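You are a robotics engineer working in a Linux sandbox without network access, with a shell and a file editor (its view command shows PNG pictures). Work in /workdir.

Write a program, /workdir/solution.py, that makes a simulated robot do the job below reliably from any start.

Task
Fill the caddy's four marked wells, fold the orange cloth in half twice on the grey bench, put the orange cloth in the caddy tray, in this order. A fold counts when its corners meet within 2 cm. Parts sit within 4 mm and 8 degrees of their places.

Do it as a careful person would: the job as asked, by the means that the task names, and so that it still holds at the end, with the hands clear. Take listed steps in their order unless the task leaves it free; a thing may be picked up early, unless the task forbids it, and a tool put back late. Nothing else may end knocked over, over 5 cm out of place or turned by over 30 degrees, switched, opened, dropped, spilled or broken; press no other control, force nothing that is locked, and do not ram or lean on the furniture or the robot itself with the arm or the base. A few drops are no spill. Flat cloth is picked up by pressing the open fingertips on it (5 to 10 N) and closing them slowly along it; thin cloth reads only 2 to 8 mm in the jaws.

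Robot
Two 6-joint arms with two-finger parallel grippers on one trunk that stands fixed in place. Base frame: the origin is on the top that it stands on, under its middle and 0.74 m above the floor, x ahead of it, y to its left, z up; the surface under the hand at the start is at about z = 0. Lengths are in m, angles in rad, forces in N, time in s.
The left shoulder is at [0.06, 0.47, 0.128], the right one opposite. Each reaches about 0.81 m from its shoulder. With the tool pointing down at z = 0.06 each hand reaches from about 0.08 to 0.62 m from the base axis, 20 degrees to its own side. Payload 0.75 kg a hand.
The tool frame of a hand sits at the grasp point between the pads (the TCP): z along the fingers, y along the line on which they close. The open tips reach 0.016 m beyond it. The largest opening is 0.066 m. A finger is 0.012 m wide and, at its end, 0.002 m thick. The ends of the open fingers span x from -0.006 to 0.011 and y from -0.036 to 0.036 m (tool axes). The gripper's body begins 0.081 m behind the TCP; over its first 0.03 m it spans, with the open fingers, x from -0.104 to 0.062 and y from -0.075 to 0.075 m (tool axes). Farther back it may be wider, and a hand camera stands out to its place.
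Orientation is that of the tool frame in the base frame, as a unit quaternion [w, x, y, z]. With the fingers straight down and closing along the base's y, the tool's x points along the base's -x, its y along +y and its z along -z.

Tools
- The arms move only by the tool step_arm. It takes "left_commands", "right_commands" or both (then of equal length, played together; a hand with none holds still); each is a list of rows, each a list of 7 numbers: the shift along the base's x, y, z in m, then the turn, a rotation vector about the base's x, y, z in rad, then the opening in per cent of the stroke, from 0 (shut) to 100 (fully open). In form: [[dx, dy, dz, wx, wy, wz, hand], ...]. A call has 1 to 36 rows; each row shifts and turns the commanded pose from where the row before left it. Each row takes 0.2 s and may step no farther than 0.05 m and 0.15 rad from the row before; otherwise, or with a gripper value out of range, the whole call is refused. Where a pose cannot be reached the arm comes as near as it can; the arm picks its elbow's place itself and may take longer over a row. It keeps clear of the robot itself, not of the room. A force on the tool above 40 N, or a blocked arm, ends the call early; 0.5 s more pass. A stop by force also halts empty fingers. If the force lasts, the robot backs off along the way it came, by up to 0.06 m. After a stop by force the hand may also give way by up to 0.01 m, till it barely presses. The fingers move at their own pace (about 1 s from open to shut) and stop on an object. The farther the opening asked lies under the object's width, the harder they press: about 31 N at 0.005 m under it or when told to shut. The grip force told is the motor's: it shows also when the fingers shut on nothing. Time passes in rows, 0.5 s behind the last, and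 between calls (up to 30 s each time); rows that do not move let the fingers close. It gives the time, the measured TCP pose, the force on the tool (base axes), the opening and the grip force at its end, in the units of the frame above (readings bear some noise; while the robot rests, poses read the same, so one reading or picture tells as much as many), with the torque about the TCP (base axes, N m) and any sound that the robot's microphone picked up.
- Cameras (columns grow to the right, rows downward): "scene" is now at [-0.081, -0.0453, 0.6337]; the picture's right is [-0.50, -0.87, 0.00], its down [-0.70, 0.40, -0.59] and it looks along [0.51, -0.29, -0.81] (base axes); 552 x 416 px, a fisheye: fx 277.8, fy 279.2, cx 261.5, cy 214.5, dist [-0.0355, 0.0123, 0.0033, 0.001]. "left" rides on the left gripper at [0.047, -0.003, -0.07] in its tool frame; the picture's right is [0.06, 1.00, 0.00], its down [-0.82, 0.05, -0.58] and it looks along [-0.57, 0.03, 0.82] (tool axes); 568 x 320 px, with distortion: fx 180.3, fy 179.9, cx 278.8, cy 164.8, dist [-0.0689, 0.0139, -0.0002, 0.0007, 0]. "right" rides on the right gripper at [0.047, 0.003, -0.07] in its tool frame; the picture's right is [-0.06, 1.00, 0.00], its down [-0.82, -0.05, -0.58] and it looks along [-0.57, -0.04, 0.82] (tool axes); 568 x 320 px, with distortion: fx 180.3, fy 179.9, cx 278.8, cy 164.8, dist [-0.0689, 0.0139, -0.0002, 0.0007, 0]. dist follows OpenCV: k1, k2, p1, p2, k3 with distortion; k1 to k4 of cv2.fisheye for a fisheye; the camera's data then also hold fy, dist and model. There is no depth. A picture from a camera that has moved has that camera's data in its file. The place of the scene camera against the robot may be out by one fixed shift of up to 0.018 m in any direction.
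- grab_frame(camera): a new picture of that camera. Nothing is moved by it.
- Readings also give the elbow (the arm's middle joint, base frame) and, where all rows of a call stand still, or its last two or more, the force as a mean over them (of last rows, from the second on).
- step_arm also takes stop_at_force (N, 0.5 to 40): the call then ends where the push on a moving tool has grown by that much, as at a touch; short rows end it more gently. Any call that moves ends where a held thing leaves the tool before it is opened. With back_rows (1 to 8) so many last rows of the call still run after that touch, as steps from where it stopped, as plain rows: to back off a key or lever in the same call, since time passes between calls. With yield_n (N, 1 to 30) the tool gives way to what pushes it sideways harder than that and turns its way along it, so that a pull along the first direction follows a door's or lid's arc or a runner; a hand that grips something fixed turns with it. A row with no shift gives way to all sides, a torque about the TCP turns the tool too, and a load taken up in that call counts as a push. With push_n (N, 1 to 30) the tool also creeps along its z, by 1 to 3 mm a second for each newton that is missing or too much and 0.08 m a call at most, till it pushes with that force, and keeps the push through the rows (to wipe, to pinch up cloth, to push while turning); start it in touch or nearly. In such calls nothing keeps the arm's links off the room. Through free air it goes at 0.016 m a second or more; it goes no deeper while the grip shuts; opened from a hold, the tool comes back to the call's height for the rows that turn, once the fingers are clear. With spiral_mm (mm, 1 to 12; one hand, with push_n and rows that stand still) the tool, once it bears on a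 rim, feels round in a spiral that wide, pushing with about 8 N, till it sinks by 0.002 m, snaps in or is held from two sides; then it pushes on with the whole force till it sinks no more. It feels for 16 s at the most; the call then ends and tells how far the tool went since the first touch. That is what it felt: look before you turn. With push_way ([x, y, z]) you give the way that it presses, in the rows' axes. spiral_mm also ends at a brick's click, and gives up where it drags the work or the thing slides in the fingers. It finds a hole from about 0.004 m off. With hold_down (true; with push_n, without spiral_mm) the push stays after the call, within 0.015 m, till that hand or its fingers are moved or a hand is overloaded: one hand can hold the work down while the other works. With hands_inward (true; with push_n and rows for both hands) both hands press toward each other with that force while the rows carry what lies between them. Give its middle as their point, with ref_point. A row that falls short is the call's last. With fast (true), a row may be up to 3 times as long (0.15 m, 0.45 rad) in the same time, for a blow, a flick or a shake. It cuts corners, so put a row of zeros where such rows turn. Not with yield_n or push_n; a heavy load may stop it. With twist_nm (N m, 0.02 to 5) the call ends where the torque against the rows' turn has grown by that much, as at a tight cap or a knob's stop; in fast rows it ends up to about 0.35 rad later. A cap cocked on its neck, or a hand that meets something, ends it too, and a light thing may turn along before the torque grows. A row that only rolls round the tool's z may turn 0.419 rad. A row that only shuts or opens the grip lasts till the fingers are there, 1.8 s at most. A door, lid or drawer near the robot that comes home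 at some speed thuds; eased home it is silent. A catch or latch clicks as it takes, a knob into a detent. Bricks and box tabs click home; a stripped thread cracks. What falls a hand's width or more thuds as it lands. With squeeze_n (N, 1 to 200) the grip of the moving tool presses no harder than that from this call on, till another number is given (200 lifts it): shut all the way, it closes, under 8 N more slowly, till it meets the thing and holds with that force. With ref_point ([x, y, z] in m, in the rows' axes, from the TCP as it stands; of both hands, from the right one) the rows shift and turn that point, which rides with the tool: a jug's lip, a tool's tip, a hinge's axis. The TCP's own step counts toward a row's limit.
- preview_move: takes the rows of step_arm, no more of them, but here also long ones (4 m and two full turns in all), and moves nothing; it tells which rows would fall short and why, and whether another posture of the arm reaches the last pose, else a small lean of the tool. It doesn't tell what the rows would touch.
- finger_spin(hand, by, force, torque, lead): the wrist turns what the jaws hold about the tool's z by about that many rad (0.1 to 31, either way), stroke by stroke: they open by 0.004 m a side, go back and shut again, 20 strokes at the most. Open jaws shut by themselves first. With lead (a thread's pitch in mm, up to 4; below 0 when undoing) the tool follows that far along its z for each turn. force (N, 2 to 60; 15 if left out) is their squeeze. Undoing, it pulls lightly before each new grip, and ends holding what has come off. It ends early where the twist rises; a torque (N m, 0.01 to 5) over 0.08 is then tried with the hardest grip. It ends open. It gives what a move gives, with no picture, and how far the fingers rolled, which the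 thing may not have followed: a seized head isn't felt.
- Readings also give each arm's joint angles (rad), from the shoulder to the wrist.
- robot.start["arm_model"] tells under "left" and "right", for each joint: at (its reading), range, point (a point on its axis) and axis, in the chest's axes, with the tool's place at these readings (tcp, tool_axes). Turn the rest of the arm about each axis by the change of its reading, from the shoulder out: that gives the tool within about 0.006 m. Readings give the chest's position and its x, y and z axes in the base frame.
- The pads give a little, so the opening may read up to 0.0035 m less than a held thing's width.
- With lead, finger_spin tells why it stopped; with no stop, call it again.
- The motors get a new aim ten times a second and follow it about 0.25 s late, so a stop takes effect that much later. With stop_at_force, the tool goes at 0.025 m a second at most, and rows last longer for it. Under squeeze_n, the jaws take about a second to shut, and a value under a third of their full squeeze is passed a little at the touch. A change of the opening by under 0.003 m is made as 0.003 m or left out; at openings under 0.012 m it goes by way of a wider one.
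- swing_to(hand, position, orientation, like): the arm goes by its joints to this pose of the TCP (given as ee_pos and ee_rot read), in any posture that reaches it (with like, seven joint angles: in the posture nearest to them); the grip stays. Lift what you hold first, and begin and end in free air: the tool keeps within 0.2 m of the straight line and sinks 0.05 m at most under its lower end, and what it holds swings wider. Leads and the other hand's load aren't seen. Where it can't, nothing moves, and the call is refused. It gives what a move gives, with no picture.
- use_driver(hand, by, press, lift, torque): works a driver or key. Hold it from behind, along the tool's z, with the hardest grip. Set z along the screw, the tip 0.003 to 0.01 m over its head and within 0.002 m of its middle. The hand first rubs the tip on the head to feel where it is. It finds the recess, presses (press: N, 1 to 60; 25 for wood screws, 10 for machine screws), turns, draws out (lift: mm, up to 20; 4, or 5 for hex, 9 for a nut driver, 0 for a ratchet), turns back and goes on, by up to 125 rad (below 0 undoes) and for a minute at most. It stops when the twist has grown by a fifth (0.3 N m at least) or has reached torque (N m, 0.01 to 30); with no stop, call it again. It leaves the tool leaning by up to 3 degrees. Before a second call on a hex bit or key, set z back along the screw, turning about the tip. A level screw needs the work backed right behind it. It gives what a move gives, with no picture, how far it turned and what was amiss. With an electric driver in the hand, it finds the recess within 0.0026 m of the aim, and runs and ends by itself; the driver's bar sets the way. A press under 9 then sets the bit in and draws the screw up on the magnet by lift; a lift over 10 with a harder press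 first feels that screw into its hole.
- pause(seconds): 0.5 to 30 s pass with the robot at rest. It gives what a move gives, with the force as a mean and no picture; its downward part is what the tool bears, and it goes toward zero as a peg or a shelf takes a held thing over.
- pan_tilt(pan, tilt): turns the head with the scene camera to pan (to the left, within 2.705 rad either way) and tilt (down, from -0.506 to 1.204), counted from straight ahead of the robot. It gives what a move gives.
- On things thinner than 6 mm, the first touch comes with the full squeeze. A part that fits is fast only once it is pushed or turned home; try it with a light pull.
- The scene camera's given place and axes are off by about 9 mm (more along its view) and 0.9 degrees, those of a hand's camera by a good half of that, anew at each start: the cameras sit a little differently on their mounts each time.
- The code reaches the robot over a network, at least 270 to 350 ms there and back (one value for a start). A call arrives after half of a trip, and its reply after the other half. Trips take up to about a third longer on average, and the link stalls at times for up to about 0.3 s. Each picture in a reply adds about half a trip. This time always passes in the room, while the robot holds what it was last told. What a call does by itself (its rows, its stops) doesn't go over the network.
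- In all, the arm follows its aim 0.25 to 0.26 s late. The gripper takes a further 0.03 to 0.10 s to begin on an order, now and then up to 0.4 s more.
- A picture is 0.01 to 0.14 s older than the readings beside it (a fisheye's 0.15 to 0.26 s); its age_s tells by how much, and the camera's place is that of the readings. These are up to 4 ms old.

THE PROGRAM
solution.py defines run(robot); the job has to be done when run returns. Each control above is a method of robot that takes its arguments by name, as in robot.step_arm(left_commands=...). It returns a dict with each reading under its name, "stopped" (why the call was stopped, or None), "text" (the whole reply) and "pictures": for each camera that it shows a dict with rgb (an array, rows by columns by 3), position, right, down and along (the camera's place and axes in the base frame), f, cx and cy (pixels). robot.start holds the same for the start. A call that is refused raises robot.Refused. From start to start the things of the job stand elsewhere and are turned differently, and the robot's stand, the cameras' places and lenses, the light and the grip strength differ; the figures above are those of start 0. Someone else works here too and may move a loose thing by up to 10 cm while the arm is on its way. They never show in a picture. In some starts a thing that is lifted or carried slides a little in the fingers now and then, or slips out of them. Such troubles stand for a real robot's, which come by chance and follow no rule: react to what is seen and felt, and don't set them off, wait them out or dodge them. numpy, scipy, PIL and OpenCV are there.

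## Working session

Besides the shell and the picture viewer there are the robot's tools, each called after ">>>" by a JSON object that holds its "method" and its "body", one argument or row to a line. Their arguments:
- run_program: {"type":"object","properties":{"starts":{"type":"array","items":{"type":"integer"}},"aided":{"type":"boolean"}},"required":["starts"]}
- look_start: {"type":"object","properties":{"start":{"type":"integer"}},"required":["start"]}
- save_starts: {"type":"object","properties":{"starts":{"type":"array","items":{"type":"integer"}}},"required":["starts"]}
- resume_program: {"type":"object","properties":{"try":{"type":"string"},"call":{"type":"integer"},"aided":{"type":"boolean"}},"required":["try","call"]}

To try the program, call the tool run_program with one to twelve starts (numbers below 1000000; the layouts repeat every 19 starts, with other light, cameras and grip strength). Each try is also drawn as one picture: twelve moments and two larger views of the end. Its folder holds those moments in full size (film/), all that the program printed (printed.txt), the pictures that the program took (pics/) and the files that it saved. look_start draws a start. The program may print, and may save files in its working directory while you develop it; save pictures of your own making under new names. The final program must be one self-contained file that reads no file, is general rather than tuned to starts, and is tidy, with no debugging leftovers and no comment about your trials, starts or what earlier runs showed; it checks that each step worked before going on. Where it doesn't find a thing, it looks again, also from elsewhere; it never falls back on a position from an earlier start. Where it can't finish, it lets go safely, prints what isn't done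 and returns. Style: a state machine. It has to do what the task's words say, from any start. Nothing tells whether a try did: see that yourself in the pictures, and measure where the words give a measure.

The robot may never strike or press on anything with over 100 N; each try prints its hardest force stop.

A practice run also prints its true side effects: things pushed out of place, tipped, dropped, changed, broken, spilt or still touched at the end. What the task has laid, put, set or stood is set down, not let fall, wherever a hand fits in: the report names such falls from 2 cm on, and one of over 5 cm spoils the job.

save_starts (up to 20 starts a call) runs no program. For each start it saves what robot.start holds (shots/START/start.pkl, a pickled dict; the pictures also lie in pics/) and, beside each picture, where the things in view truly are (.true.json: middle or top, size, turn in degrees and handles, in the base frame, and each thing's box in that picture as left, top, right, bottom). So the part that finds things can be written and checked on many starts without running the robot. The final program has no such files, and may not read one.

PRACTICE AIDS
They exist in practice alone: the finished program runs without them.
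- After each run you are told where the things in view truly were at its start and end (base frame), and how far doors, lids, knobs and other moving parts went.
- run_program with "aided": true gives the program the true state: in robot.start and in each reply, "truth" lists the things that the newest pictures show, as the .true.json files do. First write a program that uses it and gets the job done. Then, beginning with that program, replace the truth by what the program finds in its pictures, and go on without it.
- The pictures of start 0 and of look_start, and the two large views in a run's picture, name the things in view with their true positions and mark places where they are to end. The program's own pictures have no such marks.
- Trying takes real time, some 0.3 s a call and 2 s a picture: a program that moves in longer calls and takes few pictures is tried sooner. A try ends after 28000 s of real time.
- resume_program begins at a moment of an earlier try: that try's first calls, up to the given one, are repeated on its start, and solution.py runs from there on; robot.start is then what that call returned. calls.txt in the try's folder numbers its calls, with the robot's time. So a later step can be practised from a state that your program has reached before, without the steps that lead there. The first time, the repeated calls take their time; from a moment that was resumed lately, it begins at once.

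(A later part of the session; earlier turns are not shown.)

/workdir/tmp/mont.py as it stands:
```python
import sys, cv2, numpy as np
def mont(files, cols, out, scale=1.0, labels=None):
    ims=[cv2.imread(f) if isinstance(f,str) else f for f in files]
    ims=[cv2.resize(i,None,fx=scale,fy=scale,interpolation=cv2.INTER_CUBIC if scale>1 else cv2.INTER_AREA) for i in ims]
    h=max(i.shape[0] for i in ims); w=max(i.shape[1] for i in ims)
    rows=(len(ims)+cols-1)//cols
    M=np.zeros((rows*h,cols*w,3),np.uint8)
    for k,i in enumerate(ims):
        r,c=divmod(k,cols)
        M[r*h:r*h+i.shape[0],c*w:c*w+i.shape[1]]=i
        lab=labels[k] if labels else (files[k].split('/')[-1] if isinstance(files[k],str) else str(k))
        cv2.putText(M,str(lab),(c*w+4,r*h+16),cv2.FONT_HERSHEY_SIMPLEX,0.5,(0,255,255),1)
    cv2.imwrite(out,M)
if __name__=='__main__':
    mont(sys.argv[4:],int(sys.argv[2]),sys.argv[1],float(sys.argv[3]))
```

```bash
cd /workdir/runs; grep -E '^#(30[5-9]|31[0-4]) ' 084_start50/log.txt | cut -c1-220; echo; grep -E '^#(34[7-9]|3[5-9][0-9]) ' 084_start45/log.txt | grep -v -E 'settle|level|tips|TRUTH' | cut -c1-200 | head -70; ls 084_start50 | grep -E '^[hs]03(0[5-9]|1)'
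```

```text
#305 overview caddy 0.6104097960147691
#305 TRUTH 0.52 [0.217 0.165 0.012 0.485 0.187 0.001 0.505 0.187 0.01  0.234 0.191 0.014]
#305 lane 0.16 0.2084224734949957 [-0.0106 -0.0084 -0.    ]
#305 AREA 0.52 1 [(1, 148), (1, 298), (1, 148), (0, 298)] [(1.7, 90), (3.0, -87)]
#305 T survey 0.52 0.015 [217 165  12] [485 187   1] [505 187  10] [234 191  14] meet [21, 31]
#305 == STATE judge_strip 591.4 air duster
#305 ENDCOST 2.8092083773631114 [0.2119 0.1176 0.    ] [ 1.      0.0083 -0.    ] [0.21 0.12 0.  ] 2.860728549852294
#305 == STATE lift_strip 591.4 air duster
#306    move left [0.2159 0.2456 0.1176] lag [-1.1  0.6  5.7] [-0.2 -0.   0.2] F [0.5, 1.7, 4.5] 0.0657 0.2
#306    move right [ 0.218  -0.0103  0.1176] lag [-4.5 -3.3 -0.8] [-0.1  0.4 -0.3] F [-3.7, -7.2, 0.8] 0.0653 0.1
#307 TRUTH 0.52 [0.217 0.165 0.012 0.485 0.187 0.001 0.505 0.187 0.01  0.234 0.191 0.014]
#308 TRUTH 0.52 [0.217 0.165 0.012 0.485 0.187 0.001 0.505 0.187 0.01  0.234 0.191 0.014]
#309    move left [0.217  0.1611 0.0426] lag [-1.6  4.3 -2.9] [0.2 0.3 0. ] F [-3.0, 5.7, 2.6] 0.0657 0.1
#309    move right [0.2277 0.0883 0.0426] lag [ 0.9 -1.5 -0.6] [-0.1  0.4 -0.3] F [-3.0, -9.1, 1.3] 0.0653 0.0
#310 TRUTH 0.52 [0.217 0.165 0.012 0.485 0.187 0.001 0.505 0.187 0.01  0.234 0.191 0.014]
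#310 SETBACK the cloth's corner is not where it was
#310 == STATE free_cloth 599.7 air duster
#311    move left [0.217  0.1611 0.1026] lag [ -1.1   3.6 -10.2] [0.6 0.7 0.5] F [-0.4, -0.9, -6.1] 0.0657 0.1
#311    move right [0.2277 0.0883 0.1026] lag [  1.6  -0.1 -17.7] [-1.4  0.8 -0.4] F [0.7, 1.7, -4.8] 0.0653 0.0
#311 == STATE survey_cloth 601.8 air duster
#312    move left [0.22 0.5  0.25] lag [-0.1 -3.9  1.9] [ 0.1 -0.2 -0.7] F [-1.8, -2.0, -5.0] 0.0657 0.0
#312    move right [ 0.25 -0.47  0.25] lag [-0.1  6.6 14.1] [-0.3 -1.4  0.3] F [-3.1, -0.2, -4.4] 0.0653 0.1
#314 overview caddy 0.6081098189042891
#314 TRUTH 0.52 [0.217 0.165 0.012 0.485 0.187 0.001 0.505 0.187 0.01  0.234 0.191 0.014]
#314 lane 0.16 0.2068701167893885 [-0.0106 -0.0084 -0.    ]
#314 AREA 0.52 1 [(1, 148), (1, 298), (1, 148), (0, 298)] [(1.7, 90), (3.2, -87)]
#314 T survey 0.52 0.015 [217 165  12] [485 187   1] [505 187  10] [234 191  14] meet [21, 31]
#314 == STATE judge_strip 607.8 air duster
#314 ENDCOST 2.8114685821514414 [0.212  0.1176 0.    ] [ 1.      0.0085 -0.    ] [0.21 0.12 0.  ] 2.860728549852294
#314 == STATE lift_strip 607.8 air duster

#347 overview caddy 0.5302776703818259
#347 lane 0.145 0.18197513752227415 [-0.0039 -0.003   0.    ]
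#347 AREA 0.29 2 [(1, 167), (2, 153), (1, 167), (1, 153)] []
#347 T survey 0.28 0.022 [633 150   1] [609 155   8] [613 149   1] [580 125   2] meet [10, 20, 25, 40, 42, 58]
#347 == STATE judge_square 632.7 spray bottle
#347 == STATE take_square 632.7 spray bottle
#347   spine 3.1 44 5
#348    move right [ 0.4897 -0.0216  0.0935] lag [-0.7 -1.8  6.6] [-0.8 -1.3 -0.1] F [0.3, 0.8, 3.3] 0.0655 0.0
#349 T before 0.28 0.022 [633 150   1] [609 155   8] [613 149   1] [580 125   2] meet [10, 20, 25, 40, 42, 58]
#350    move right [0.5605 0.0324 0.0205] lag [-3.9  1.7 -0.4] [-0.  -0.2  0.4] F [-12.8, -14.1, 5.6] 0.0595 0.5
#351    move right [0.5643 0.0308 0.021 ] lag [-6.   5.3 -0.9] [-0.1 -0.2  0.8] F [-13.8, -14.0, 4.6] 0.0595 0.1
#352    move right [0.5665 0.0271 0.0214] lag [-8.   9.  -1.5] [-0.2 -0.4  1.1] F [0.3, 3.2, 4.4] 0.0595 0.0
#353    move right [0.5685 0.0235 0.0221] lag [-10.3  12.3  -2.3] [-0.1 -0.7  1.7] F [7.4, 12.9, 5.4] 0.0593 0.0
#354    grip right 0.0595 0.1 [0.5587 0.0359 0.02  ] [-1.8, 4.0, 10.2]
#355    grip right 0.0598 0.3 [0.5638 0.0332 0.0199] [-8.4, -10.1, 9.0]
#356    grip right 0.0593 0.1 [0.5654 0.0317 0.022 ] [-0.9, 2.0, 11.4]
#357    grip right 0.0593 0.0 [0.5645 0.0331 0.019 ] [-4.6, -2.8, 9.2]
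#357 touch right [-6.7 -0.5 -1.2]
#358    grip right 0.006 4.6 [0.5778 0.0475 0.018 ] [-8.4, -11.8, 8.8]
#359    grip right 0.006 4.2 [0.5778 0.0476 0.0181] [-7.8, -10.7, 7.9]
#359 closed right [-18.4   7.8  12.3] 0.006
#360    move right [0.5778 0.0475 0.04  ] lag [ -5.   -1.  -21.5] [-0.7  0.6 -0.5] F [3.1, 2.8, -3.2] 0.005 2.4
#360 T pinched 0.25 0.031 [636 162   1] [608 164  11] [615 159   2] [587 129   2] meet [12, 21, 29, 41, 41, 59]
#361 HOLD right 0.005 2.4 (3, array([ 6, 76, -4]))
#361 SETBACK the cloth is not in the fingers
#361 == STATE free_cloth 656.7 spray bottle
#362    move right [0.5731 0.0467 0.04  ] lag [ -5.4   1.5 -18.3] [-0.6  0.8 -0.1] F [11.6, 12.0, -4.8] 0.0031 23.9
#363    grip right 0.03 0.0 [0.5668 0.0474 0.0202] [-7.5, -10.0, -0.6]
#364    move left [0.22 0.5  0.31] lag [ 0.1  4.3 12.1] [-0.8  0.   1. ] F [-2.6, -1.3, -5.8] 0.0658 0.0
#364    move right [0.5731 0.0467 0.1   ] lag [ -4.8   2.4 -22.6] [-1.6  1.4  0.2] F [2.2, 3.5, -6.0] 0.03 0.1
#364 == STATE survey_cloth 662.8 spray bottle
#365    move left [0.22 0.5  0.25] lag [2.2 3.2 8.5] [-0.6 -0.3  0.5] F [3.5, 2.0, 4.8] 0.0658 0.0
#365    move right [ 0.25 -0.47  0.25] lag [-0.5  9.1 25.1] [ 1.1 -1.7 -0.2] F [4.6, 1.2, 2.5] 0.03 0.0
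#367 overview caddy 0.5207813288610363
#367 lane 0.145 0.18197513752227415 [-0.0039 -0.003   0.    ]
#367 AREA 0.28 2 [(1, 145), (0, 165), (0, 145), (1, 165)] []
#367 T survey 0.27 0.022 [634 162   1] [607 165  10] [614 159   1] [585 130   2] meet [12, 20, 28, 41, 42, 58]
#367 == STATE judge_square 669.0 spray bottle
#367 == STATE take_square 669.0 spray bottle
#367   spine 2.5 52 7
#368    move right [ 0.4988 -0.0362  0.0922] lag [-2.  -2.2 12.9] [ 0.8 -0.4 -0.3] F [-0.1, 1.3, 3.8] 0.066 0.1
#369 SETBACK the folded cloth is not where it was
#369 == STATE free_cloth 674.0 spray bottle
#370    move left [0.22 0.5  0.31] lag [0.6 2.1 6.9] [-0.5 -0.5  0.3] F [-2.6, -0.4, -6.6] 0.0658 0.0
#370    move right [ 0.4988 -0.0362  0.1522] lag [ -3.1  -1.6 -11.1] [-0.8  1.   0.2] F [0.7, 1.6, -5.6] 0.066 0.2
#370 == STATE survey_cloth 676.1 spray bottle
#371    move left [0.22 0.5  0.25] lag [1.9 1.9 5.1] [-0.2  0.   0.5] F [3.9, 2.1, 5.1] 0.0658 0.1
#371    move right [ 0.25 -0.47  0.25] lag [ 2.9  4.7 17.2] [ 0.8 -1.4 -0.2] F [2.7, 0.4, -0.5] 0.066 0.0
#373 overview caddy 0.5198800691113832
#373 lane 0.145 0.1806929904669285 [-0.0039 -0.003   0.    ]
#373 AREA 0.28 2 [(1, 145), (0, 163), (0, 145), (1, 163)] []
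#373 T survey 0.27 0.022 [634 162   1] [607 165  10] [614 159   1] [585 130   2] meet [12, 20, 28, 41, 42, 58]
#373 == STATE judge_square 681.7 spray bottle
#373 == STATE take_square 681.7 spray bottle
#373   spine 2.4 51 6
#374    move right [ 0.5007 -0.0332  0.0924] lag [-2.1 -0.4  4.2] [ 0.3 -0.3 -0.4] F [0.2, 2.4, 3.4] 0.066 0.1
#375 SETBACK the folded cloth is not where it was
#375 == STATE free_cloth 686.8 spray bottle
#376    move left [0.22 0.5  0.31] lag [-0.8  1.6  1.7] [-0.1 -0.1  0.3] F [-3.8, -0.2, -7.2] 0.0658 0.0
#376    move right [ 0.5007 -0.0332  0.1524] lag [ -4.4  -2.3 -18.6] [-1.1  1.  -0.1] F [1.3, 0.8, -5.4] 0.066 0.1
#376 == STATE survey_cloth 688.9 spray bottle
#377    move left [0.22 0.5  0.25] lag [1.4 1.4 4.5] [-0.1  0.3  0.2] F [4.6, 1.8, 5.5] 0.0658 0.1
#377    move right [ 0.25 -0.47  0.25] lag [-2.8  2.2 16. ] [ 0.3 -1.5 -0.5] F [5.5, -0.2, 3.5] 0.066 0.0
#379 overview caddy 0.5176313083482381
#379 lane 0.145 0.18197513752227415 [-0.0039 -0.003   0.    ]
#379 AREA 0.28 2 [(1, 145), (0, 163), (0, 145), (1, 163)] []
#379 T survey 0.27 0.022 [634 162   1] [607 165  10] [614 159   1] [585 130   2] meet [12, 20, 28, 41, 42, 58]
#379 == STATE judge_square 694.3 spray bottle
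#379 == STATE take_square 694.3 spray bottle
#379   spine 2.4 51 6
h0307.jpg
h0308.jpg
h0310.jpg
h0316.jpg
h0317.jpg
h0319.jpg
s0305.jpg
s0314.jpg
```

```bash
cd /workdir/runs; for s in 40 41 56 48 54 49 51 52 55 47; do echo == $s; grep -E 'TRAY|CARRY|T (STOWED|pinched|END)' 084_start$s/log.txt | sed -E "s/\{'name.*//" | cut -c1-190 | head -7; done; cat ../tmp/pk.py
```

```text
== 40
#321 T pinched 0.24 0.036 [359 103   6] [345 106  24] [361  97   2] [363  76   8] meet [7, 21, 23, 27, 28, 38]
#322 CARRY [ 0.3152 -0.2226  0.    ] [ 0.0535 -0.9986  0.    ]
#328 T STOWED 0.26 0.04 [ 375 -182    6] [ 362 -177   23] [ 377 -191    7] [ 378 -207   10] meet [9, 16, 21, 25, 26, 36]
#330 TRAY 87 1.0 0.29 [-0.0004 -0.0255  0.    ] 
#330 T END 0.26 0.04 [ 375 -182    6] [ 362 -177   23] [ 377 -191    7] [ 378 -207   10] meet [9, 16, 21, 25, 26, 36]
#338 TRAY 61 0.94 0.3 [-0.0008 -0.0206  0.    ] 
#338 T END 0.27 0.039 [ 374 -180    7] [ 354 -164   22] [ 377 -191    7] [ 378 -207   10] meet [11, 16, 27, 29, 38, 50]
== 41
#319 T pinched 0.25 0.04 [526 156   2] [518 138  12] [429 101  20] [535 152   1] meet [9, 22, 24]
#336 T pinched 0.22 0.058 [545 157   2] [532 143  12] [443 122  21] [553 152   2] meet [9, 21, 24]
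#337 CARRY [ 0.5429 -0.1709  0.    ] [ 0.2906 -0.9568 -0.    ]
#343 T STOWED 0.25 0.052 [ 609 -142    8] [ 592 -155   17] [ 507 -170   17] [ 612 -140    5] meet [4, 23, 27]
#345 TRAY 63 0.73 0.24 [ 0.0003 -0.0371  0.    ] 
#345 T END 0.25 0.052 [ 609 -142    8] [ 592 -155   17] [ 507 -170   17] [ 612 -140    5] meet [4, 23, 27]
#353 TRAY 51 0.67 0.24 [-0.0014 -0.0327  0.    ] 
== 56
#487 T pinched 0.24 0.042 [422   7   1] [410  21   2] [421   6  17] [418 -18   3] meet [16, 18, 23, 25, 27, 39]
#504 T pinched 0.22 0.054 [424  11   1] [412  25   3] [423  10  17] [419 -15   3] meet [16, 18, 23, 26, 28, 40]
#522 T pinched 0.2 0.058 [428   4   1] [411  19   2] [426   3  17] [420 -22   3] meet [16, 22, 26, 27, 29, 41]
#523 CARRY [ 0.3917 -0.3033  0.    ] [ 0.0679 -0.9977  0.    ]
#529 T STOWED 0.22 0.063 [ 450 -288    5] [ 434 -270    5] [ 451 -285   22] [ 448 -317    6] meet [17, 24, 28, 29, 35, 49]
#531 TRAY 16 0.86 0.28 [ 0.0125 -0.0498  0.    ] 
#531 T END 0.22 0.063 [ 450 -288    5] [ 434 -270    5] [ 451 -285   22] [ 448 -317    6] meet [17, 24, 28, 29, 35, 49]
== 48
#424 T pinched 0.2 0.032 [444 162   4] [400 131  16] [416 184  17] [450 167   2] meet [8, 37, 40, 55, 55, 63]
#425 CARRY [ 0.4074 -0.1226  0.    ] [ 0.0958 -0.9954 -0.    ]
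#431 T STOWED 0.21 0.044 [ 454 -119    7] [ 416 -149   22] [431 -93  16] [ 455 -107    5] meet [12, 29, 35, 50, 58, 59]
#433 TRAY 22 0.93 0.23 [-0.0088 -0.0311  0.    ] 
#433 T END 0.21 0.044 [ 454 -119    7] [ 416 -149   22] [431 -93  16] [ 455 -107    5] meet [12, 29, 35, 50, 58, 59]
#441 TRAY 0 0.89 0.24 [-0.0049 -0.022   0.    ] 
#441 T END 0.22 0.04 [ 459 -111    7] [ 424 -137   15] [432 -79  18] [ 455 -106    5] meet [6, 37, 43, 44, 44, 58]
== 54
#419 T pinched 0.21 0.038 [349 188   9] [345 147   5] [339 182   1] [337 160  16] meet [14, 18, 26, 31, 35, 41]
#437 T pinched 0.17 0.054 [329 197   6] [336 157   7] [326 189   1] [315 170  16] meet [9, 26, 26, 32, 34, 40]
#438 CARRY [ 0.2988 -0.1604  0.    ] [ 0.0013 -1.      0.    ]
#444 T STOWED 0.24 0.032 [ 364 -133   11] [ 360 -179   11] [ 360 -143    5] [ 347 -157   17] meet [12, 22, 26, 30, 36, 46]
#446 TRAY 0 0.89 0.22 [-0.0256 -0.0429  0.    ] 
#446 T END 0.24 0.032 [ 364 -133   11] [ 360 -179   11] [ 360 -143    5] [ 347 -157   17] meet [12, 22, 26, 30, 36, 46]
== 49
#492 T pinched 0.26 0.033 [264 141  10] [240 128  26] [257 132   2] [238 111   3] meet [13, 28, 28, 29, 31, 40]
#509 T pinched 0.24 0.042 [236 161   9] [217 136  25] [230 151   2] [217 126   3] meet [13, 24, 28, 30, 35, 40]
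#510 CARRY [ 0.2536 -0.1969  0.    ] [ 0.1505 -0.9886  0.    ]
#516 T STOWED 0.25 0.042 [ 308 -137   21] [ 271 -156   32] [ 302 -143    7] [ 284 -166    6] meet [16, 29, 30, 40, 41, 43]
#518 TRAY 0 0.92 0.29 [ 0.0047 -0.0361  0.    ] 
#518 T END 0.25 0.042 [ 308 -137   21] [ 271 -156   32] [ 302 -143    7] [ 284 -166    6] meet [16, 29, 30, 40, 41, 43]
== 51
#369 T pinched 0.22 0.039 [281 120  17] [291 118  18] [279 126  10] [277 124   4] meet [6, 9, 10, 14, 16, 20]
#370 CARRY [ 0.2987 -0.2079  0.    ] [ 0.1923 -0.9813  0.    ]
#376 T STOWED 0.26 0.039 [ 355 -157   20] [ 363 -161   20] [ 346 -145   16] [ 342 -143   11] meet [6, 8, 15, 21, 23, 29]
#378 TRAY 0 0.93 0.28 [-0.0001 -0.019   0.    ] 
#378 T END 0.26 0.039 [ 355 -157   20] [ 363 -161   20] [ 346 -145   16] [ 342 -143   11] meet [6, 8, 15, 21, 23, 29]
== 52
#360 T pinched 0.23 0.041 [361 188   3] [356 186  16] [364 200   5] [370 171   2] meet [12, 14, 19, 19, 24, 29]
#361 CARRY [ 0.2756 -0.1322  0.    ] [-0.1276 -0.9918  0.    ]
#367 T STOWED 0.27 0.047 [323 -91   7] [318 -94  21] [328 -76  11] [ 332 -109    7] meet [15, 16, 20, 22, 24, 33]
#369 TRAY 0 0.87 0.25 [-0.0289 -0.0237  0.    ] 
#369 T END 0.27 0.047 [323 -91   7] [318 -94  21] [328 -76  11] [ 332 -109    7] meet [15, 16, 20, 22, 24, 33]
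== 55
#350 T pinched 0.24 0.035 [256 173   6] [247 162  16] [253 170   1] [251 168   3] meet [3, 6, 7, 14, 17, 18]
#351 CARRY [ 0.2812 -0.1496  0.    ] [ 0.1662 -0.9861  0.    ]
#357 T STOWED 0.26 0.038 [338 -89   9] [326 -97  21] [330 -85   6] [331 -94   7] meet [8, 9, 9, 15, 18, 19]
#359 TRAY 0 0.8 0.26 [ 0.0185 -0.0324  0.    ] 
#359 T END 0.26 0.038 [338 -89   9] [326 -97  21] [330 -85   6] [331 -94   7] meet [8, 9, 9, 15, 18, 19]
== 47
#444 T pinched 0.24 0.034 [346 122   8] [338  97   1] [340 117   2] [356 114  13] meet [9, 13, 19, 20, 27, 27]
#445 CARRY [ 0.2975 -0.1868  0.    ] [ 0.1563 -0.9877  0.    ]
#451 T STOWED 0.26 0.029 [ 344 -121   15] [ 345 -136    5] [ 340 -133    7] [ 357 -134   17] meet [6, 14, 17, 18, 18, 19]
#453 TRAY 0 0.89 0.3 [ 0.0146 -0.0172  0.    ] 
#453 T END 0.26 0.029 [ 344 -121   15] [ 345 -136    5] [ 340 -133    7] [ 357 -134   17] meet [6, 14, 17, 18, 18, 19]
# pk.py PREFIX cols scale start:name,name ...
import sys
from mont import mont
pre,cols,scale=sys.argv[1:4]; fs=[];lb=[]
for a in sys.argv[4:]:
    s,ns=a.split(':')
    for n in ns.split(','):
        fs.append(f'/workdir/runs/{pre}_start{s}/{n[0]}{int(n[1:]):04d}.jpg'); lb.append(f'{s}:{n}')
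mont(fs,int(cols),'/workdir/tmp/a.png',float(scale),lb)
```

```bash
cd /workdir/tmp; python pk.py 084 4 0.8 50:h307,h308,h310 45:h349,h369 40:w330 41:w345 56:w531 55:w359 51:w378 47:w453 52:w369 2>&1 | tail -3
```

```text
(no output)
```

View /workdir/tmp/a.png

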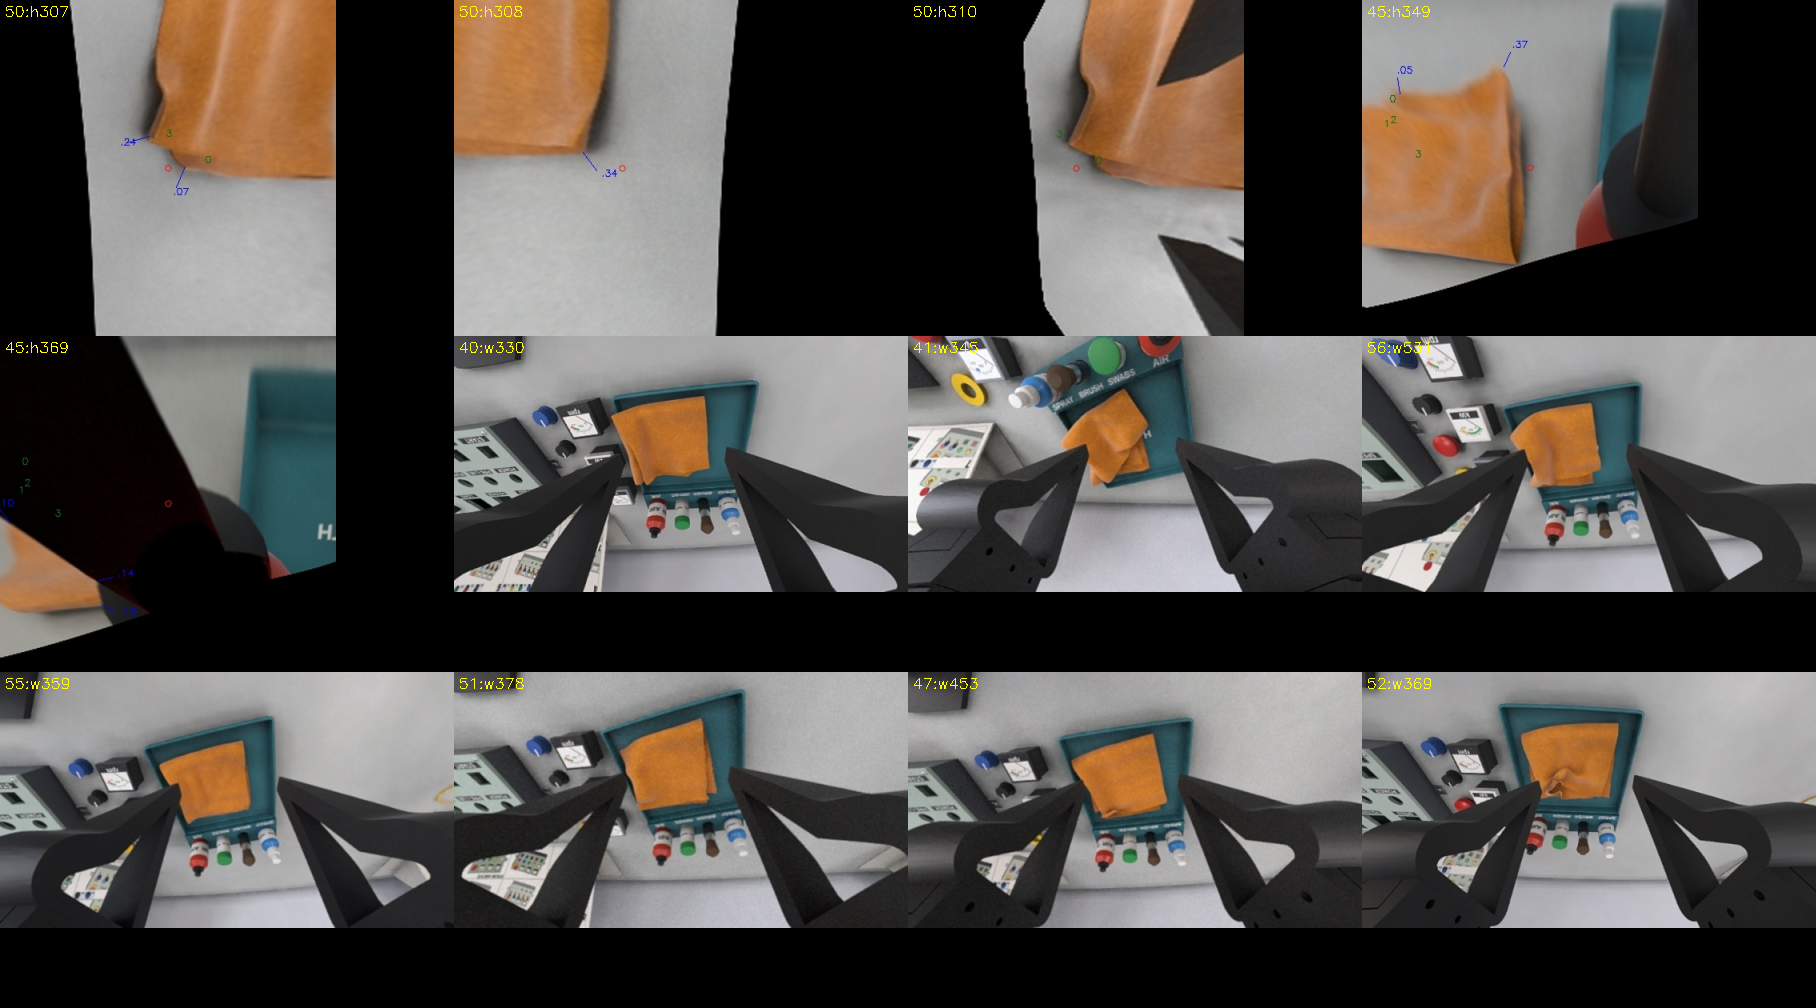

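```bash
cd /workdir/runs; for d in 08[1-4]_start*; do awk -v d=$d '/STATE lift_strip/{f=1;o=""} f&&/ PINCH /{o=o" "$3} f&&/HOLD/{o=o" "substr($3,1,1)$4"/"$5} f&&/BARE/{o=o" bare "substr($3,1,4)} /STATE raise_strip/{f=0} /T FOLD2/{sub(/.*meet/,""); print d, o, $0}' $d/log.txt; done | cut -c1-170; grep -h -B2 'SETBACK the cloth is not in the fingers' 08[1-4]_start*/log.txt | grep HOLD | cut -c1-60
```

```text
081_start0  93 l0.0025/30.9 r0.0062/7.3 l0.0025/30.4 r0.0059/6.5 bare 0.0  [16, 24, 26, 26, 34, 50]
081_start1  75 l0.0029/24.0 r0.0078/21.2 l0.0029/24.6 r0.0077/21.0 bare 0.0  [11, 25, 26, 33, 43, 44]
081_start10  66 l0.0022/33.0 r0.0038/33.4 l0.0022/32.6 r0.0038/33.3 bare 0.0  [18, 33, 38, 40, 44, 46]
081_start11  81 l0.0086/26.5 r0.007/6.0 l0.0086/26.5 r0.007/5.6 bare 0.0  [13, 14, 19, 22, 29, 31]
081_start12  102 l0.002/20.9 r0.0034/21.0 l0.002/20.3 r0.0034/20.8 bare 0.0  [32, 50, 66]
081_start15  74 l0.0051/3.6 r0.0077/25.6 l0.0038/31.3 r0.0077/24.4 bare 0.0  [4, 29, 32, 55]
081_start15  84 l0.0029/32.3 r0.0074/22.5 l0.0029/31.8 r0.0074/22.7 bare 0.0  [16, 17, 26, 40, 41, 44]
081_start18  86 l0.0026/28.3 r0.0037/28.1 l0.0026/27.5 r0.0037/28.3 bare 0.0  [28, 33, 36, 41, 48, 63]
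081_start5  69 l0.0023/33.1 r0.0035/4.5 l0.0023/33.0 r0.0035/3.9 bare 0.0  [23, 27, 29, 32, 33, 48]
081_start8  81 l0.0042/33.3 r0.0091/33.1 l0.0038/33.1 r0.0091/32.4 bare 0.0  [14, 25, 29, 45, 45]
082_start1  88 l0.0031/24.0 r0.0078/22.6 l0.0029/24.1 r0.0077/22.3 bare 0.0  [1, 9, 11, 16, 16, 23]
082_start10  75 l0.0035/4.4 r0.0024/32.6 l0.0035/4.1 r0.0024/32.4 bare 0.0  [26, 27, 28, 31, 31, 37]
082_start13  68 l0.0041/27.2 r0.0035/26.4 l0.0041/25.7 r0.0034/25.9 bare 0.0  [3, 10, 10, 12, 16, 19]
082_start14  76 l0.0048/4.4 r0.0019/25.2 l0.0048/5.0 r0.0019/25.3 bare 0.0  [12, 16, 16, 20, 22, 22]
082_start16  85 l0.0072/9.6 r0.0019/21.0 l0.0072/9.3 r0.0019/21.2 bare 0.0  [9, 9, 14, 17, 20, 24]
082_start17  88 l0.0031/24.5 r0.0032/9.2 l0.0029/23.5 r0.0032/9.1 bare 0.0  [7, 17, 18, 19, 24, 25]
082_start2  82 l0.0016/32.9 r0.0032/33.0 l0.0016/33.0 r0.0032/32.9 bare 0.0  [16, 24, 29, 32, 38, 42]
082_start3  78 l0.0059/5.1 r0.0082/24.2 l0.0058/4.4 r0.0082/23.7 bare 0.0  [4, 31, 34, 61]
082_start4  61 l0.0028/31.3 r0.0071/24.8 l0.0028/31.0 r0.0071/24.8 bare 0.08  [14, 19, 24, 65, 68]
082_start6  86 l0.0038/12.8 r0.0077/8.5 l0.0038/12.2 r0.0076/8.3 bare 0.0  [6, 21, 23, 29, 34, 39]
082_start7  79 l0.0023/33.1 r0.0025/13.5 l0.0023/32.8 r0.0025/13.7 bare 0.0  [4, 11, 11, 24, 25, 26]
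082_start9  57 l0.003/25.7 r0.004/26.0 l0.003/25.9 r0.004/26.2 bare 0.0  [8, 9, 17, 44, 48, 54]
083_start0  81 l0.0043/3.2 r0.0031/31.2 l0.0043/3.0 r0.0031/31.1 bare 0.0  [6, 13, 15, 16, 18, 22]
083_start1  82 l0.0043/23.9 r0.0043/24.4 l0.0043/24.7 r0.0043/24.1 bare 0.0  [6, 8, 10, 11, 14, 17]
083_start11  71 l0.007/24.1 r0.003/30.4 l0.007/23.7 r0.003/30.0 bare 0.0  [11, 24, 26, 33, 34, 35]
083_start12  65 l0.0036/9.2 r0.0029/17.3 l0.0034/8.6 r0.0029/17.0 bare 0.0  [10, 11, 11, 34, 34, 39]
083_start15  78 l0.0058/3.6 r0.0054/5.6 l0.004/32.0 r0.0054/5.7 bare 0.0  [8, 12, 15, 20, 26, 29]
083_start16  82 l0.0027/6.5 r0.0023/20.8 l0.0027/6.1 r0.0023/20.7 bare 0.0  [9, 66]
083_start18  62 l0.0031/27.9 r0.0064/3.9 l0.0031/28.1 r0.0064/3.9 bare 0.0  [12, 16, 27, 35, 40, 48]
083_start2  74 l0.0064/26.7 r0.0028/32.9 l0.0062/26.1 r0.0028/33.0 bare 0.0  [4, 12, 16, 37, 38, 40]
083_start4  75 l0.0034/30.7 r0.0032/31.0 l0.0032/31.3 r0.0032/31.1 bare 0.0  [6, 14, 18, 23, 23, 23]
083_start5  63 l0.0026/33.2 r0.0078/28.0 l0.0023/33.3 r0.0072/26.7 bare 0.0  [17, 22, 29, 30, 33, 38]
083_start6  72 l0.0034/32.8 r0.0061/26.9 l0.0034/32.9 r0.0061/26.6 bare 0.0  [7, 8, 9, 11, 15, 19]
083_start8  78 l0.008/10.1 r0.0095/33.2 l0.008/8.9 r0.0095/32.5 bare 0.0  [4, 8, 11, 17, 22, 23]
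084_start40  61 l0.0074/25.3 r0.0058/6.0 l0.007/24.7 r0.0054/5.2 bare 0.0  [8, 19, 27, 28, 31, 40]
084_start41  79 l0.0078/10.8 r0.0017/32.9 l0.0078/10.5 r0.0015/32.9 bare 0.0  [13, 20, 24]
084_start45  76 l0.0029/23.9 r0.007/21.2 l0.0029/24.2 r0.007/20.8 bare 0.0  [10, 19, 24, 39, 42, 56]
084_start47  71 l0.0036/24.2 r0.003/24.2 l0.0036/24.0 r0.003/24.0 bare 0.0  [12, 17, 19, 20, 26, 31]
084_start48  48 l0.0018/24.6 r0.0027/26.6 l0.0018/24.7 r0.0027/26.4 bare 0.0  [7, 35, 41, 52, 57, 64]
084_start49  63 l0.0035/26.2 r0.0025/26.0 l0.0035/25.7 r0.0025/26.1 bare 0.0  [17, 25, 27, 29, 30, 39]
084_start51  76 l0.0036/30.6 r0.004/30.3 l0.0036/30.3 r0.004/29.8 bare 0.0  [6, 8, 10, 13, 15, 20]
084_start52  69 l0.0029/23.2 r0.0018/23.6 l0.0029/21.6 r0.0018/22.7 bare 0.0  [9, 11, 17, 20, 22, 30]
084_start54  82 l0.0027/31.8 r0.0014/25.8 l0.0027/32.2 r0.0014/25.8 bare 0.0  [12, 18, 20, 26, 35, 39]
084_start55  70 l0.0032/4.2 r0.0025/22.1 l0.0032/3.6 r0.0025/22.0 bare 0.0  [3, 6, 7, 23, 24, 26]
084_start56  73 l0.0051/3.4 r0.0029/31.8 l0.0051/3.2 r0.0029/30.9 bare 0.0  [16, 16, 23, 25, 28, 38]
#361 HOLD right 0.005 2.4 (3, array([ 6, 76, -4]))
```

```bash
cd /workdir; ls -la --time-style=full-iso dev/x_mid*.py dev/x_crease* 2>/dev/null; cat dev/x_mid2.py | cut -c1-220; ls -d --time-style=full-iso -l runs/0[345]*_start* | awk '{print $7, $9}' | sed 's/\.[0-9]* / /; s/_start.*//' | uniq -f1 | head -40
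```

```text
-rw-r--r-- 1 agent agent 3685 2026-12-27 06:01:11.823882781 +0000 dev/x_mid.py
-rw-r--r-- 1 agent agent 3251 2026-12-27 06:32:25.247789628 +0000 dev/x_mid2.py
class X(Job):
    def begin(self):
        self.park(); self.arms.head(0.0, 1.0); self.arms.look("scene")
        c, t = np.array(truth("teal caddy")["centre"]), np.array(truth("caddy tray")["top"])
        self.caddy = Caddy(level(c), turn((bearing(c - t) - np.pi / 2) * UP)); self.seated = set(PARTS)
        self.creases = V.get("creases", []); self.tries["cloth"] = V.get("cloth", 7); self.tries["setback"] = 9
        return self.survey_cloth

    def judge_strip(self):
        global JAWS, CLOSING
        arms = self.arms
        sides = self.outline.sides()
        near, far = min(sides, key=lambda side: side.out[0]), max(sides, key=lambda side: side.out[0])
        along = unit(far.middle - near.middle)
        poses = abreast(near.middle, along, 0.085)
        a = self.sight({hand: Pinch(0.0, corner, poses[hand][1]) for hand, corner in zip(HANDS, (near.left, near.right))})
        b = self.sight({hand: Pinch(0.0, corner, poses[hand][1]) for hand, corner in zip(HANDS, (far.right, far.left))})
        along = unit(sum(b[h].corner.tip - a[h].corner.tip for h in HANDS))
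        T("before")
        mids = {h: (a[h].corner.tip + b[h].corner.tip) / 2 + V.get("bias", 0.0) * along for h in HANDS}
        log("MIDS", mids, np.mean(truth()["own_corners"], 0), "skew", 1000 * (mids["left"] - mids["right"]) @ along)
        poses = abreast(near.middle, along, 0.085)
        for h in HANDS:
            axes = turn(np.cross(self.tilt(h, mids[h], poses[h][1]), UP)) @ poses[h][1]
            poses[h] = (mids[h] + V.get("inset", 0.014) * facing(axes) - axes @ (TIP + [-0.005 * np.sign(axes[2, 0]), 0, 0]), axes)
        self.reach_for({h: (p + 0.04 * UP, ax) for h, (p, ax) in poses.items()}, STROKE)
        for h in HANDS: snap(arms.look(h), "w")
        JAWS = V.get("jaws", 0.04); CLOSING = np.linspace(JAWS, 0, 9)[1:]
        self.pinch(poses, {h: -V.get("pull", 0.004) * facing(poses[h][1]) for h in HANDS})
        T("pinched")
        for h in HANDS: snap(arms.look(h), "w")
        left, right = (level(arms.point(hand, TIP)) for hand in HANDS)
        log("PINCH", left, right, round(1000 * np.linalg.norm(left - right)), [(arms.gap(h), arms.squeeze(h)) for h in HANDS])
        arms.shift({hand: 0.04 * UP for hand in HANDS}, 0.015); T("up")
        s = V.get("dir", 1)
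        self.hold = Hold((left + right) / 2, along, np.linalg.norm(left - right) + V.get("taut", 0.0), 1)
        go = lambda st, step=0.02, **k: self.carry_edge([(s * d, h) for d, h in st], step, **k)
        go([(0, 0.16), (-0.06, 0.16)], rest=6); T("hang"); snap(arms.look("scene"), "v")
        log("HOLD", [(arms.gap(h), arms.squeeze(h)) for h in HANDS])
        go(V.get("p1", [(-0.06, 0.135), (-0.04, 0.115), (0.02, 0.08)]), 0.012); T("half"); snap(arms.look("scene"), "v")
        go(V.get("p2", [(0.07, 0.04), (0.1, 0.018)]), 0.012); T("down")
        arms.work_jaws({h: np.linspace(0.01, 0.05, 5) for h in HANDS}, {h: np.tile(V.get("adv", 0.003) * s * along, (5, 1)) for h in HANDS}); T("opened")
        arms.shift({h: 0.07 * UP for h in HANDS}, 0.02); T("FOLD2")
        for h in HANDS: snap(arms.look(h), "w")
        self.park(); snap(arms.look("scene"), "v"); T("END")
        return None
def run(robot):
    x = X(Spy(robot)); x.run(x.begin)
03:11:42 runs/030
04:02:33 runs/031
04:33:14 runs/032
04:40:21 runs/033
04:45:17 runs/034
04:49:13 runs/035
04:53:34 runs/036
04:57:56 runs/037
05:11:55 runs/038
05:50:40 runs/039
06:04:31 runs/040
06:13:48 runs/041
06:18:21 runs/042
06:23:15 runs/043
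06:26:12 runs/044
06:29:19 runs/045
06:35:21 runs/046
06:38:51 runs/047
06:50:37 runs/048
07:04:42 runs/049
07:09:52 runs/050
07:22:04 runs/051
07:24:31 runs/052
07:30:13 runs/053
07:43:16 runs/054
08:03:37 runs/055
08:14:22 runs/056
08:29:39 runs/057
08:34:04 runs/058
08:37:39 runs/059
```

```bash
cd /workdir; wc -l dev/p*.py; cat dev/build.sh; cat tmp/ed.py
```

```text
   232 dev/p1_base.py
   349 dev/p2_vision.py
   232 dev/p3_arms.py
    68 dev/p4_parts.py
   203 dev/p5_cloth.py
    46 dev/p7_dbg.py
   443 dev/p8_job.py
   609 dev/p9_fold.py
  2182 total
#!/bin/bash
# build.sh [final]
cd /workdir
if [ "$1" = final ]; then for f in dev/p[1-9]_*.py; do case $f in *dbg*) continue;; esac; grep -v '  #D$' $f; [ $f != dev/p8_job.py ] && echo; done > solution.py
else for f in dev/p[1-9]_*.py $1; do cat $f; echo; done > solution.py; fi
python -c "import solution" && wc -l solution.py
class F:
    def __init__(s,n): s.f='/workdir/dev/'+[x for x in __import__('os').listdir('/workdir/dev') if x.startswith(n) and x.endswith('.py')][0]; s.s=open(s.f).read()
    def rep(s,a,b):
        assert s.s.count(a)==1,(a,s.s.count(a)); s.s=s.s.replace(a,b); open(s.f,'w').write(s.s); return s
    def between(s,a,b,new):
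        assert s.s.count(a)==1,(a,s.s.count(a)); i=s.s.index(a); j=s.s.index(b,i+1) if b else len(s.s); s.s=s.s[:i]+new+s.s[j:]; open(s.f,'w').write(s.s); return s
```

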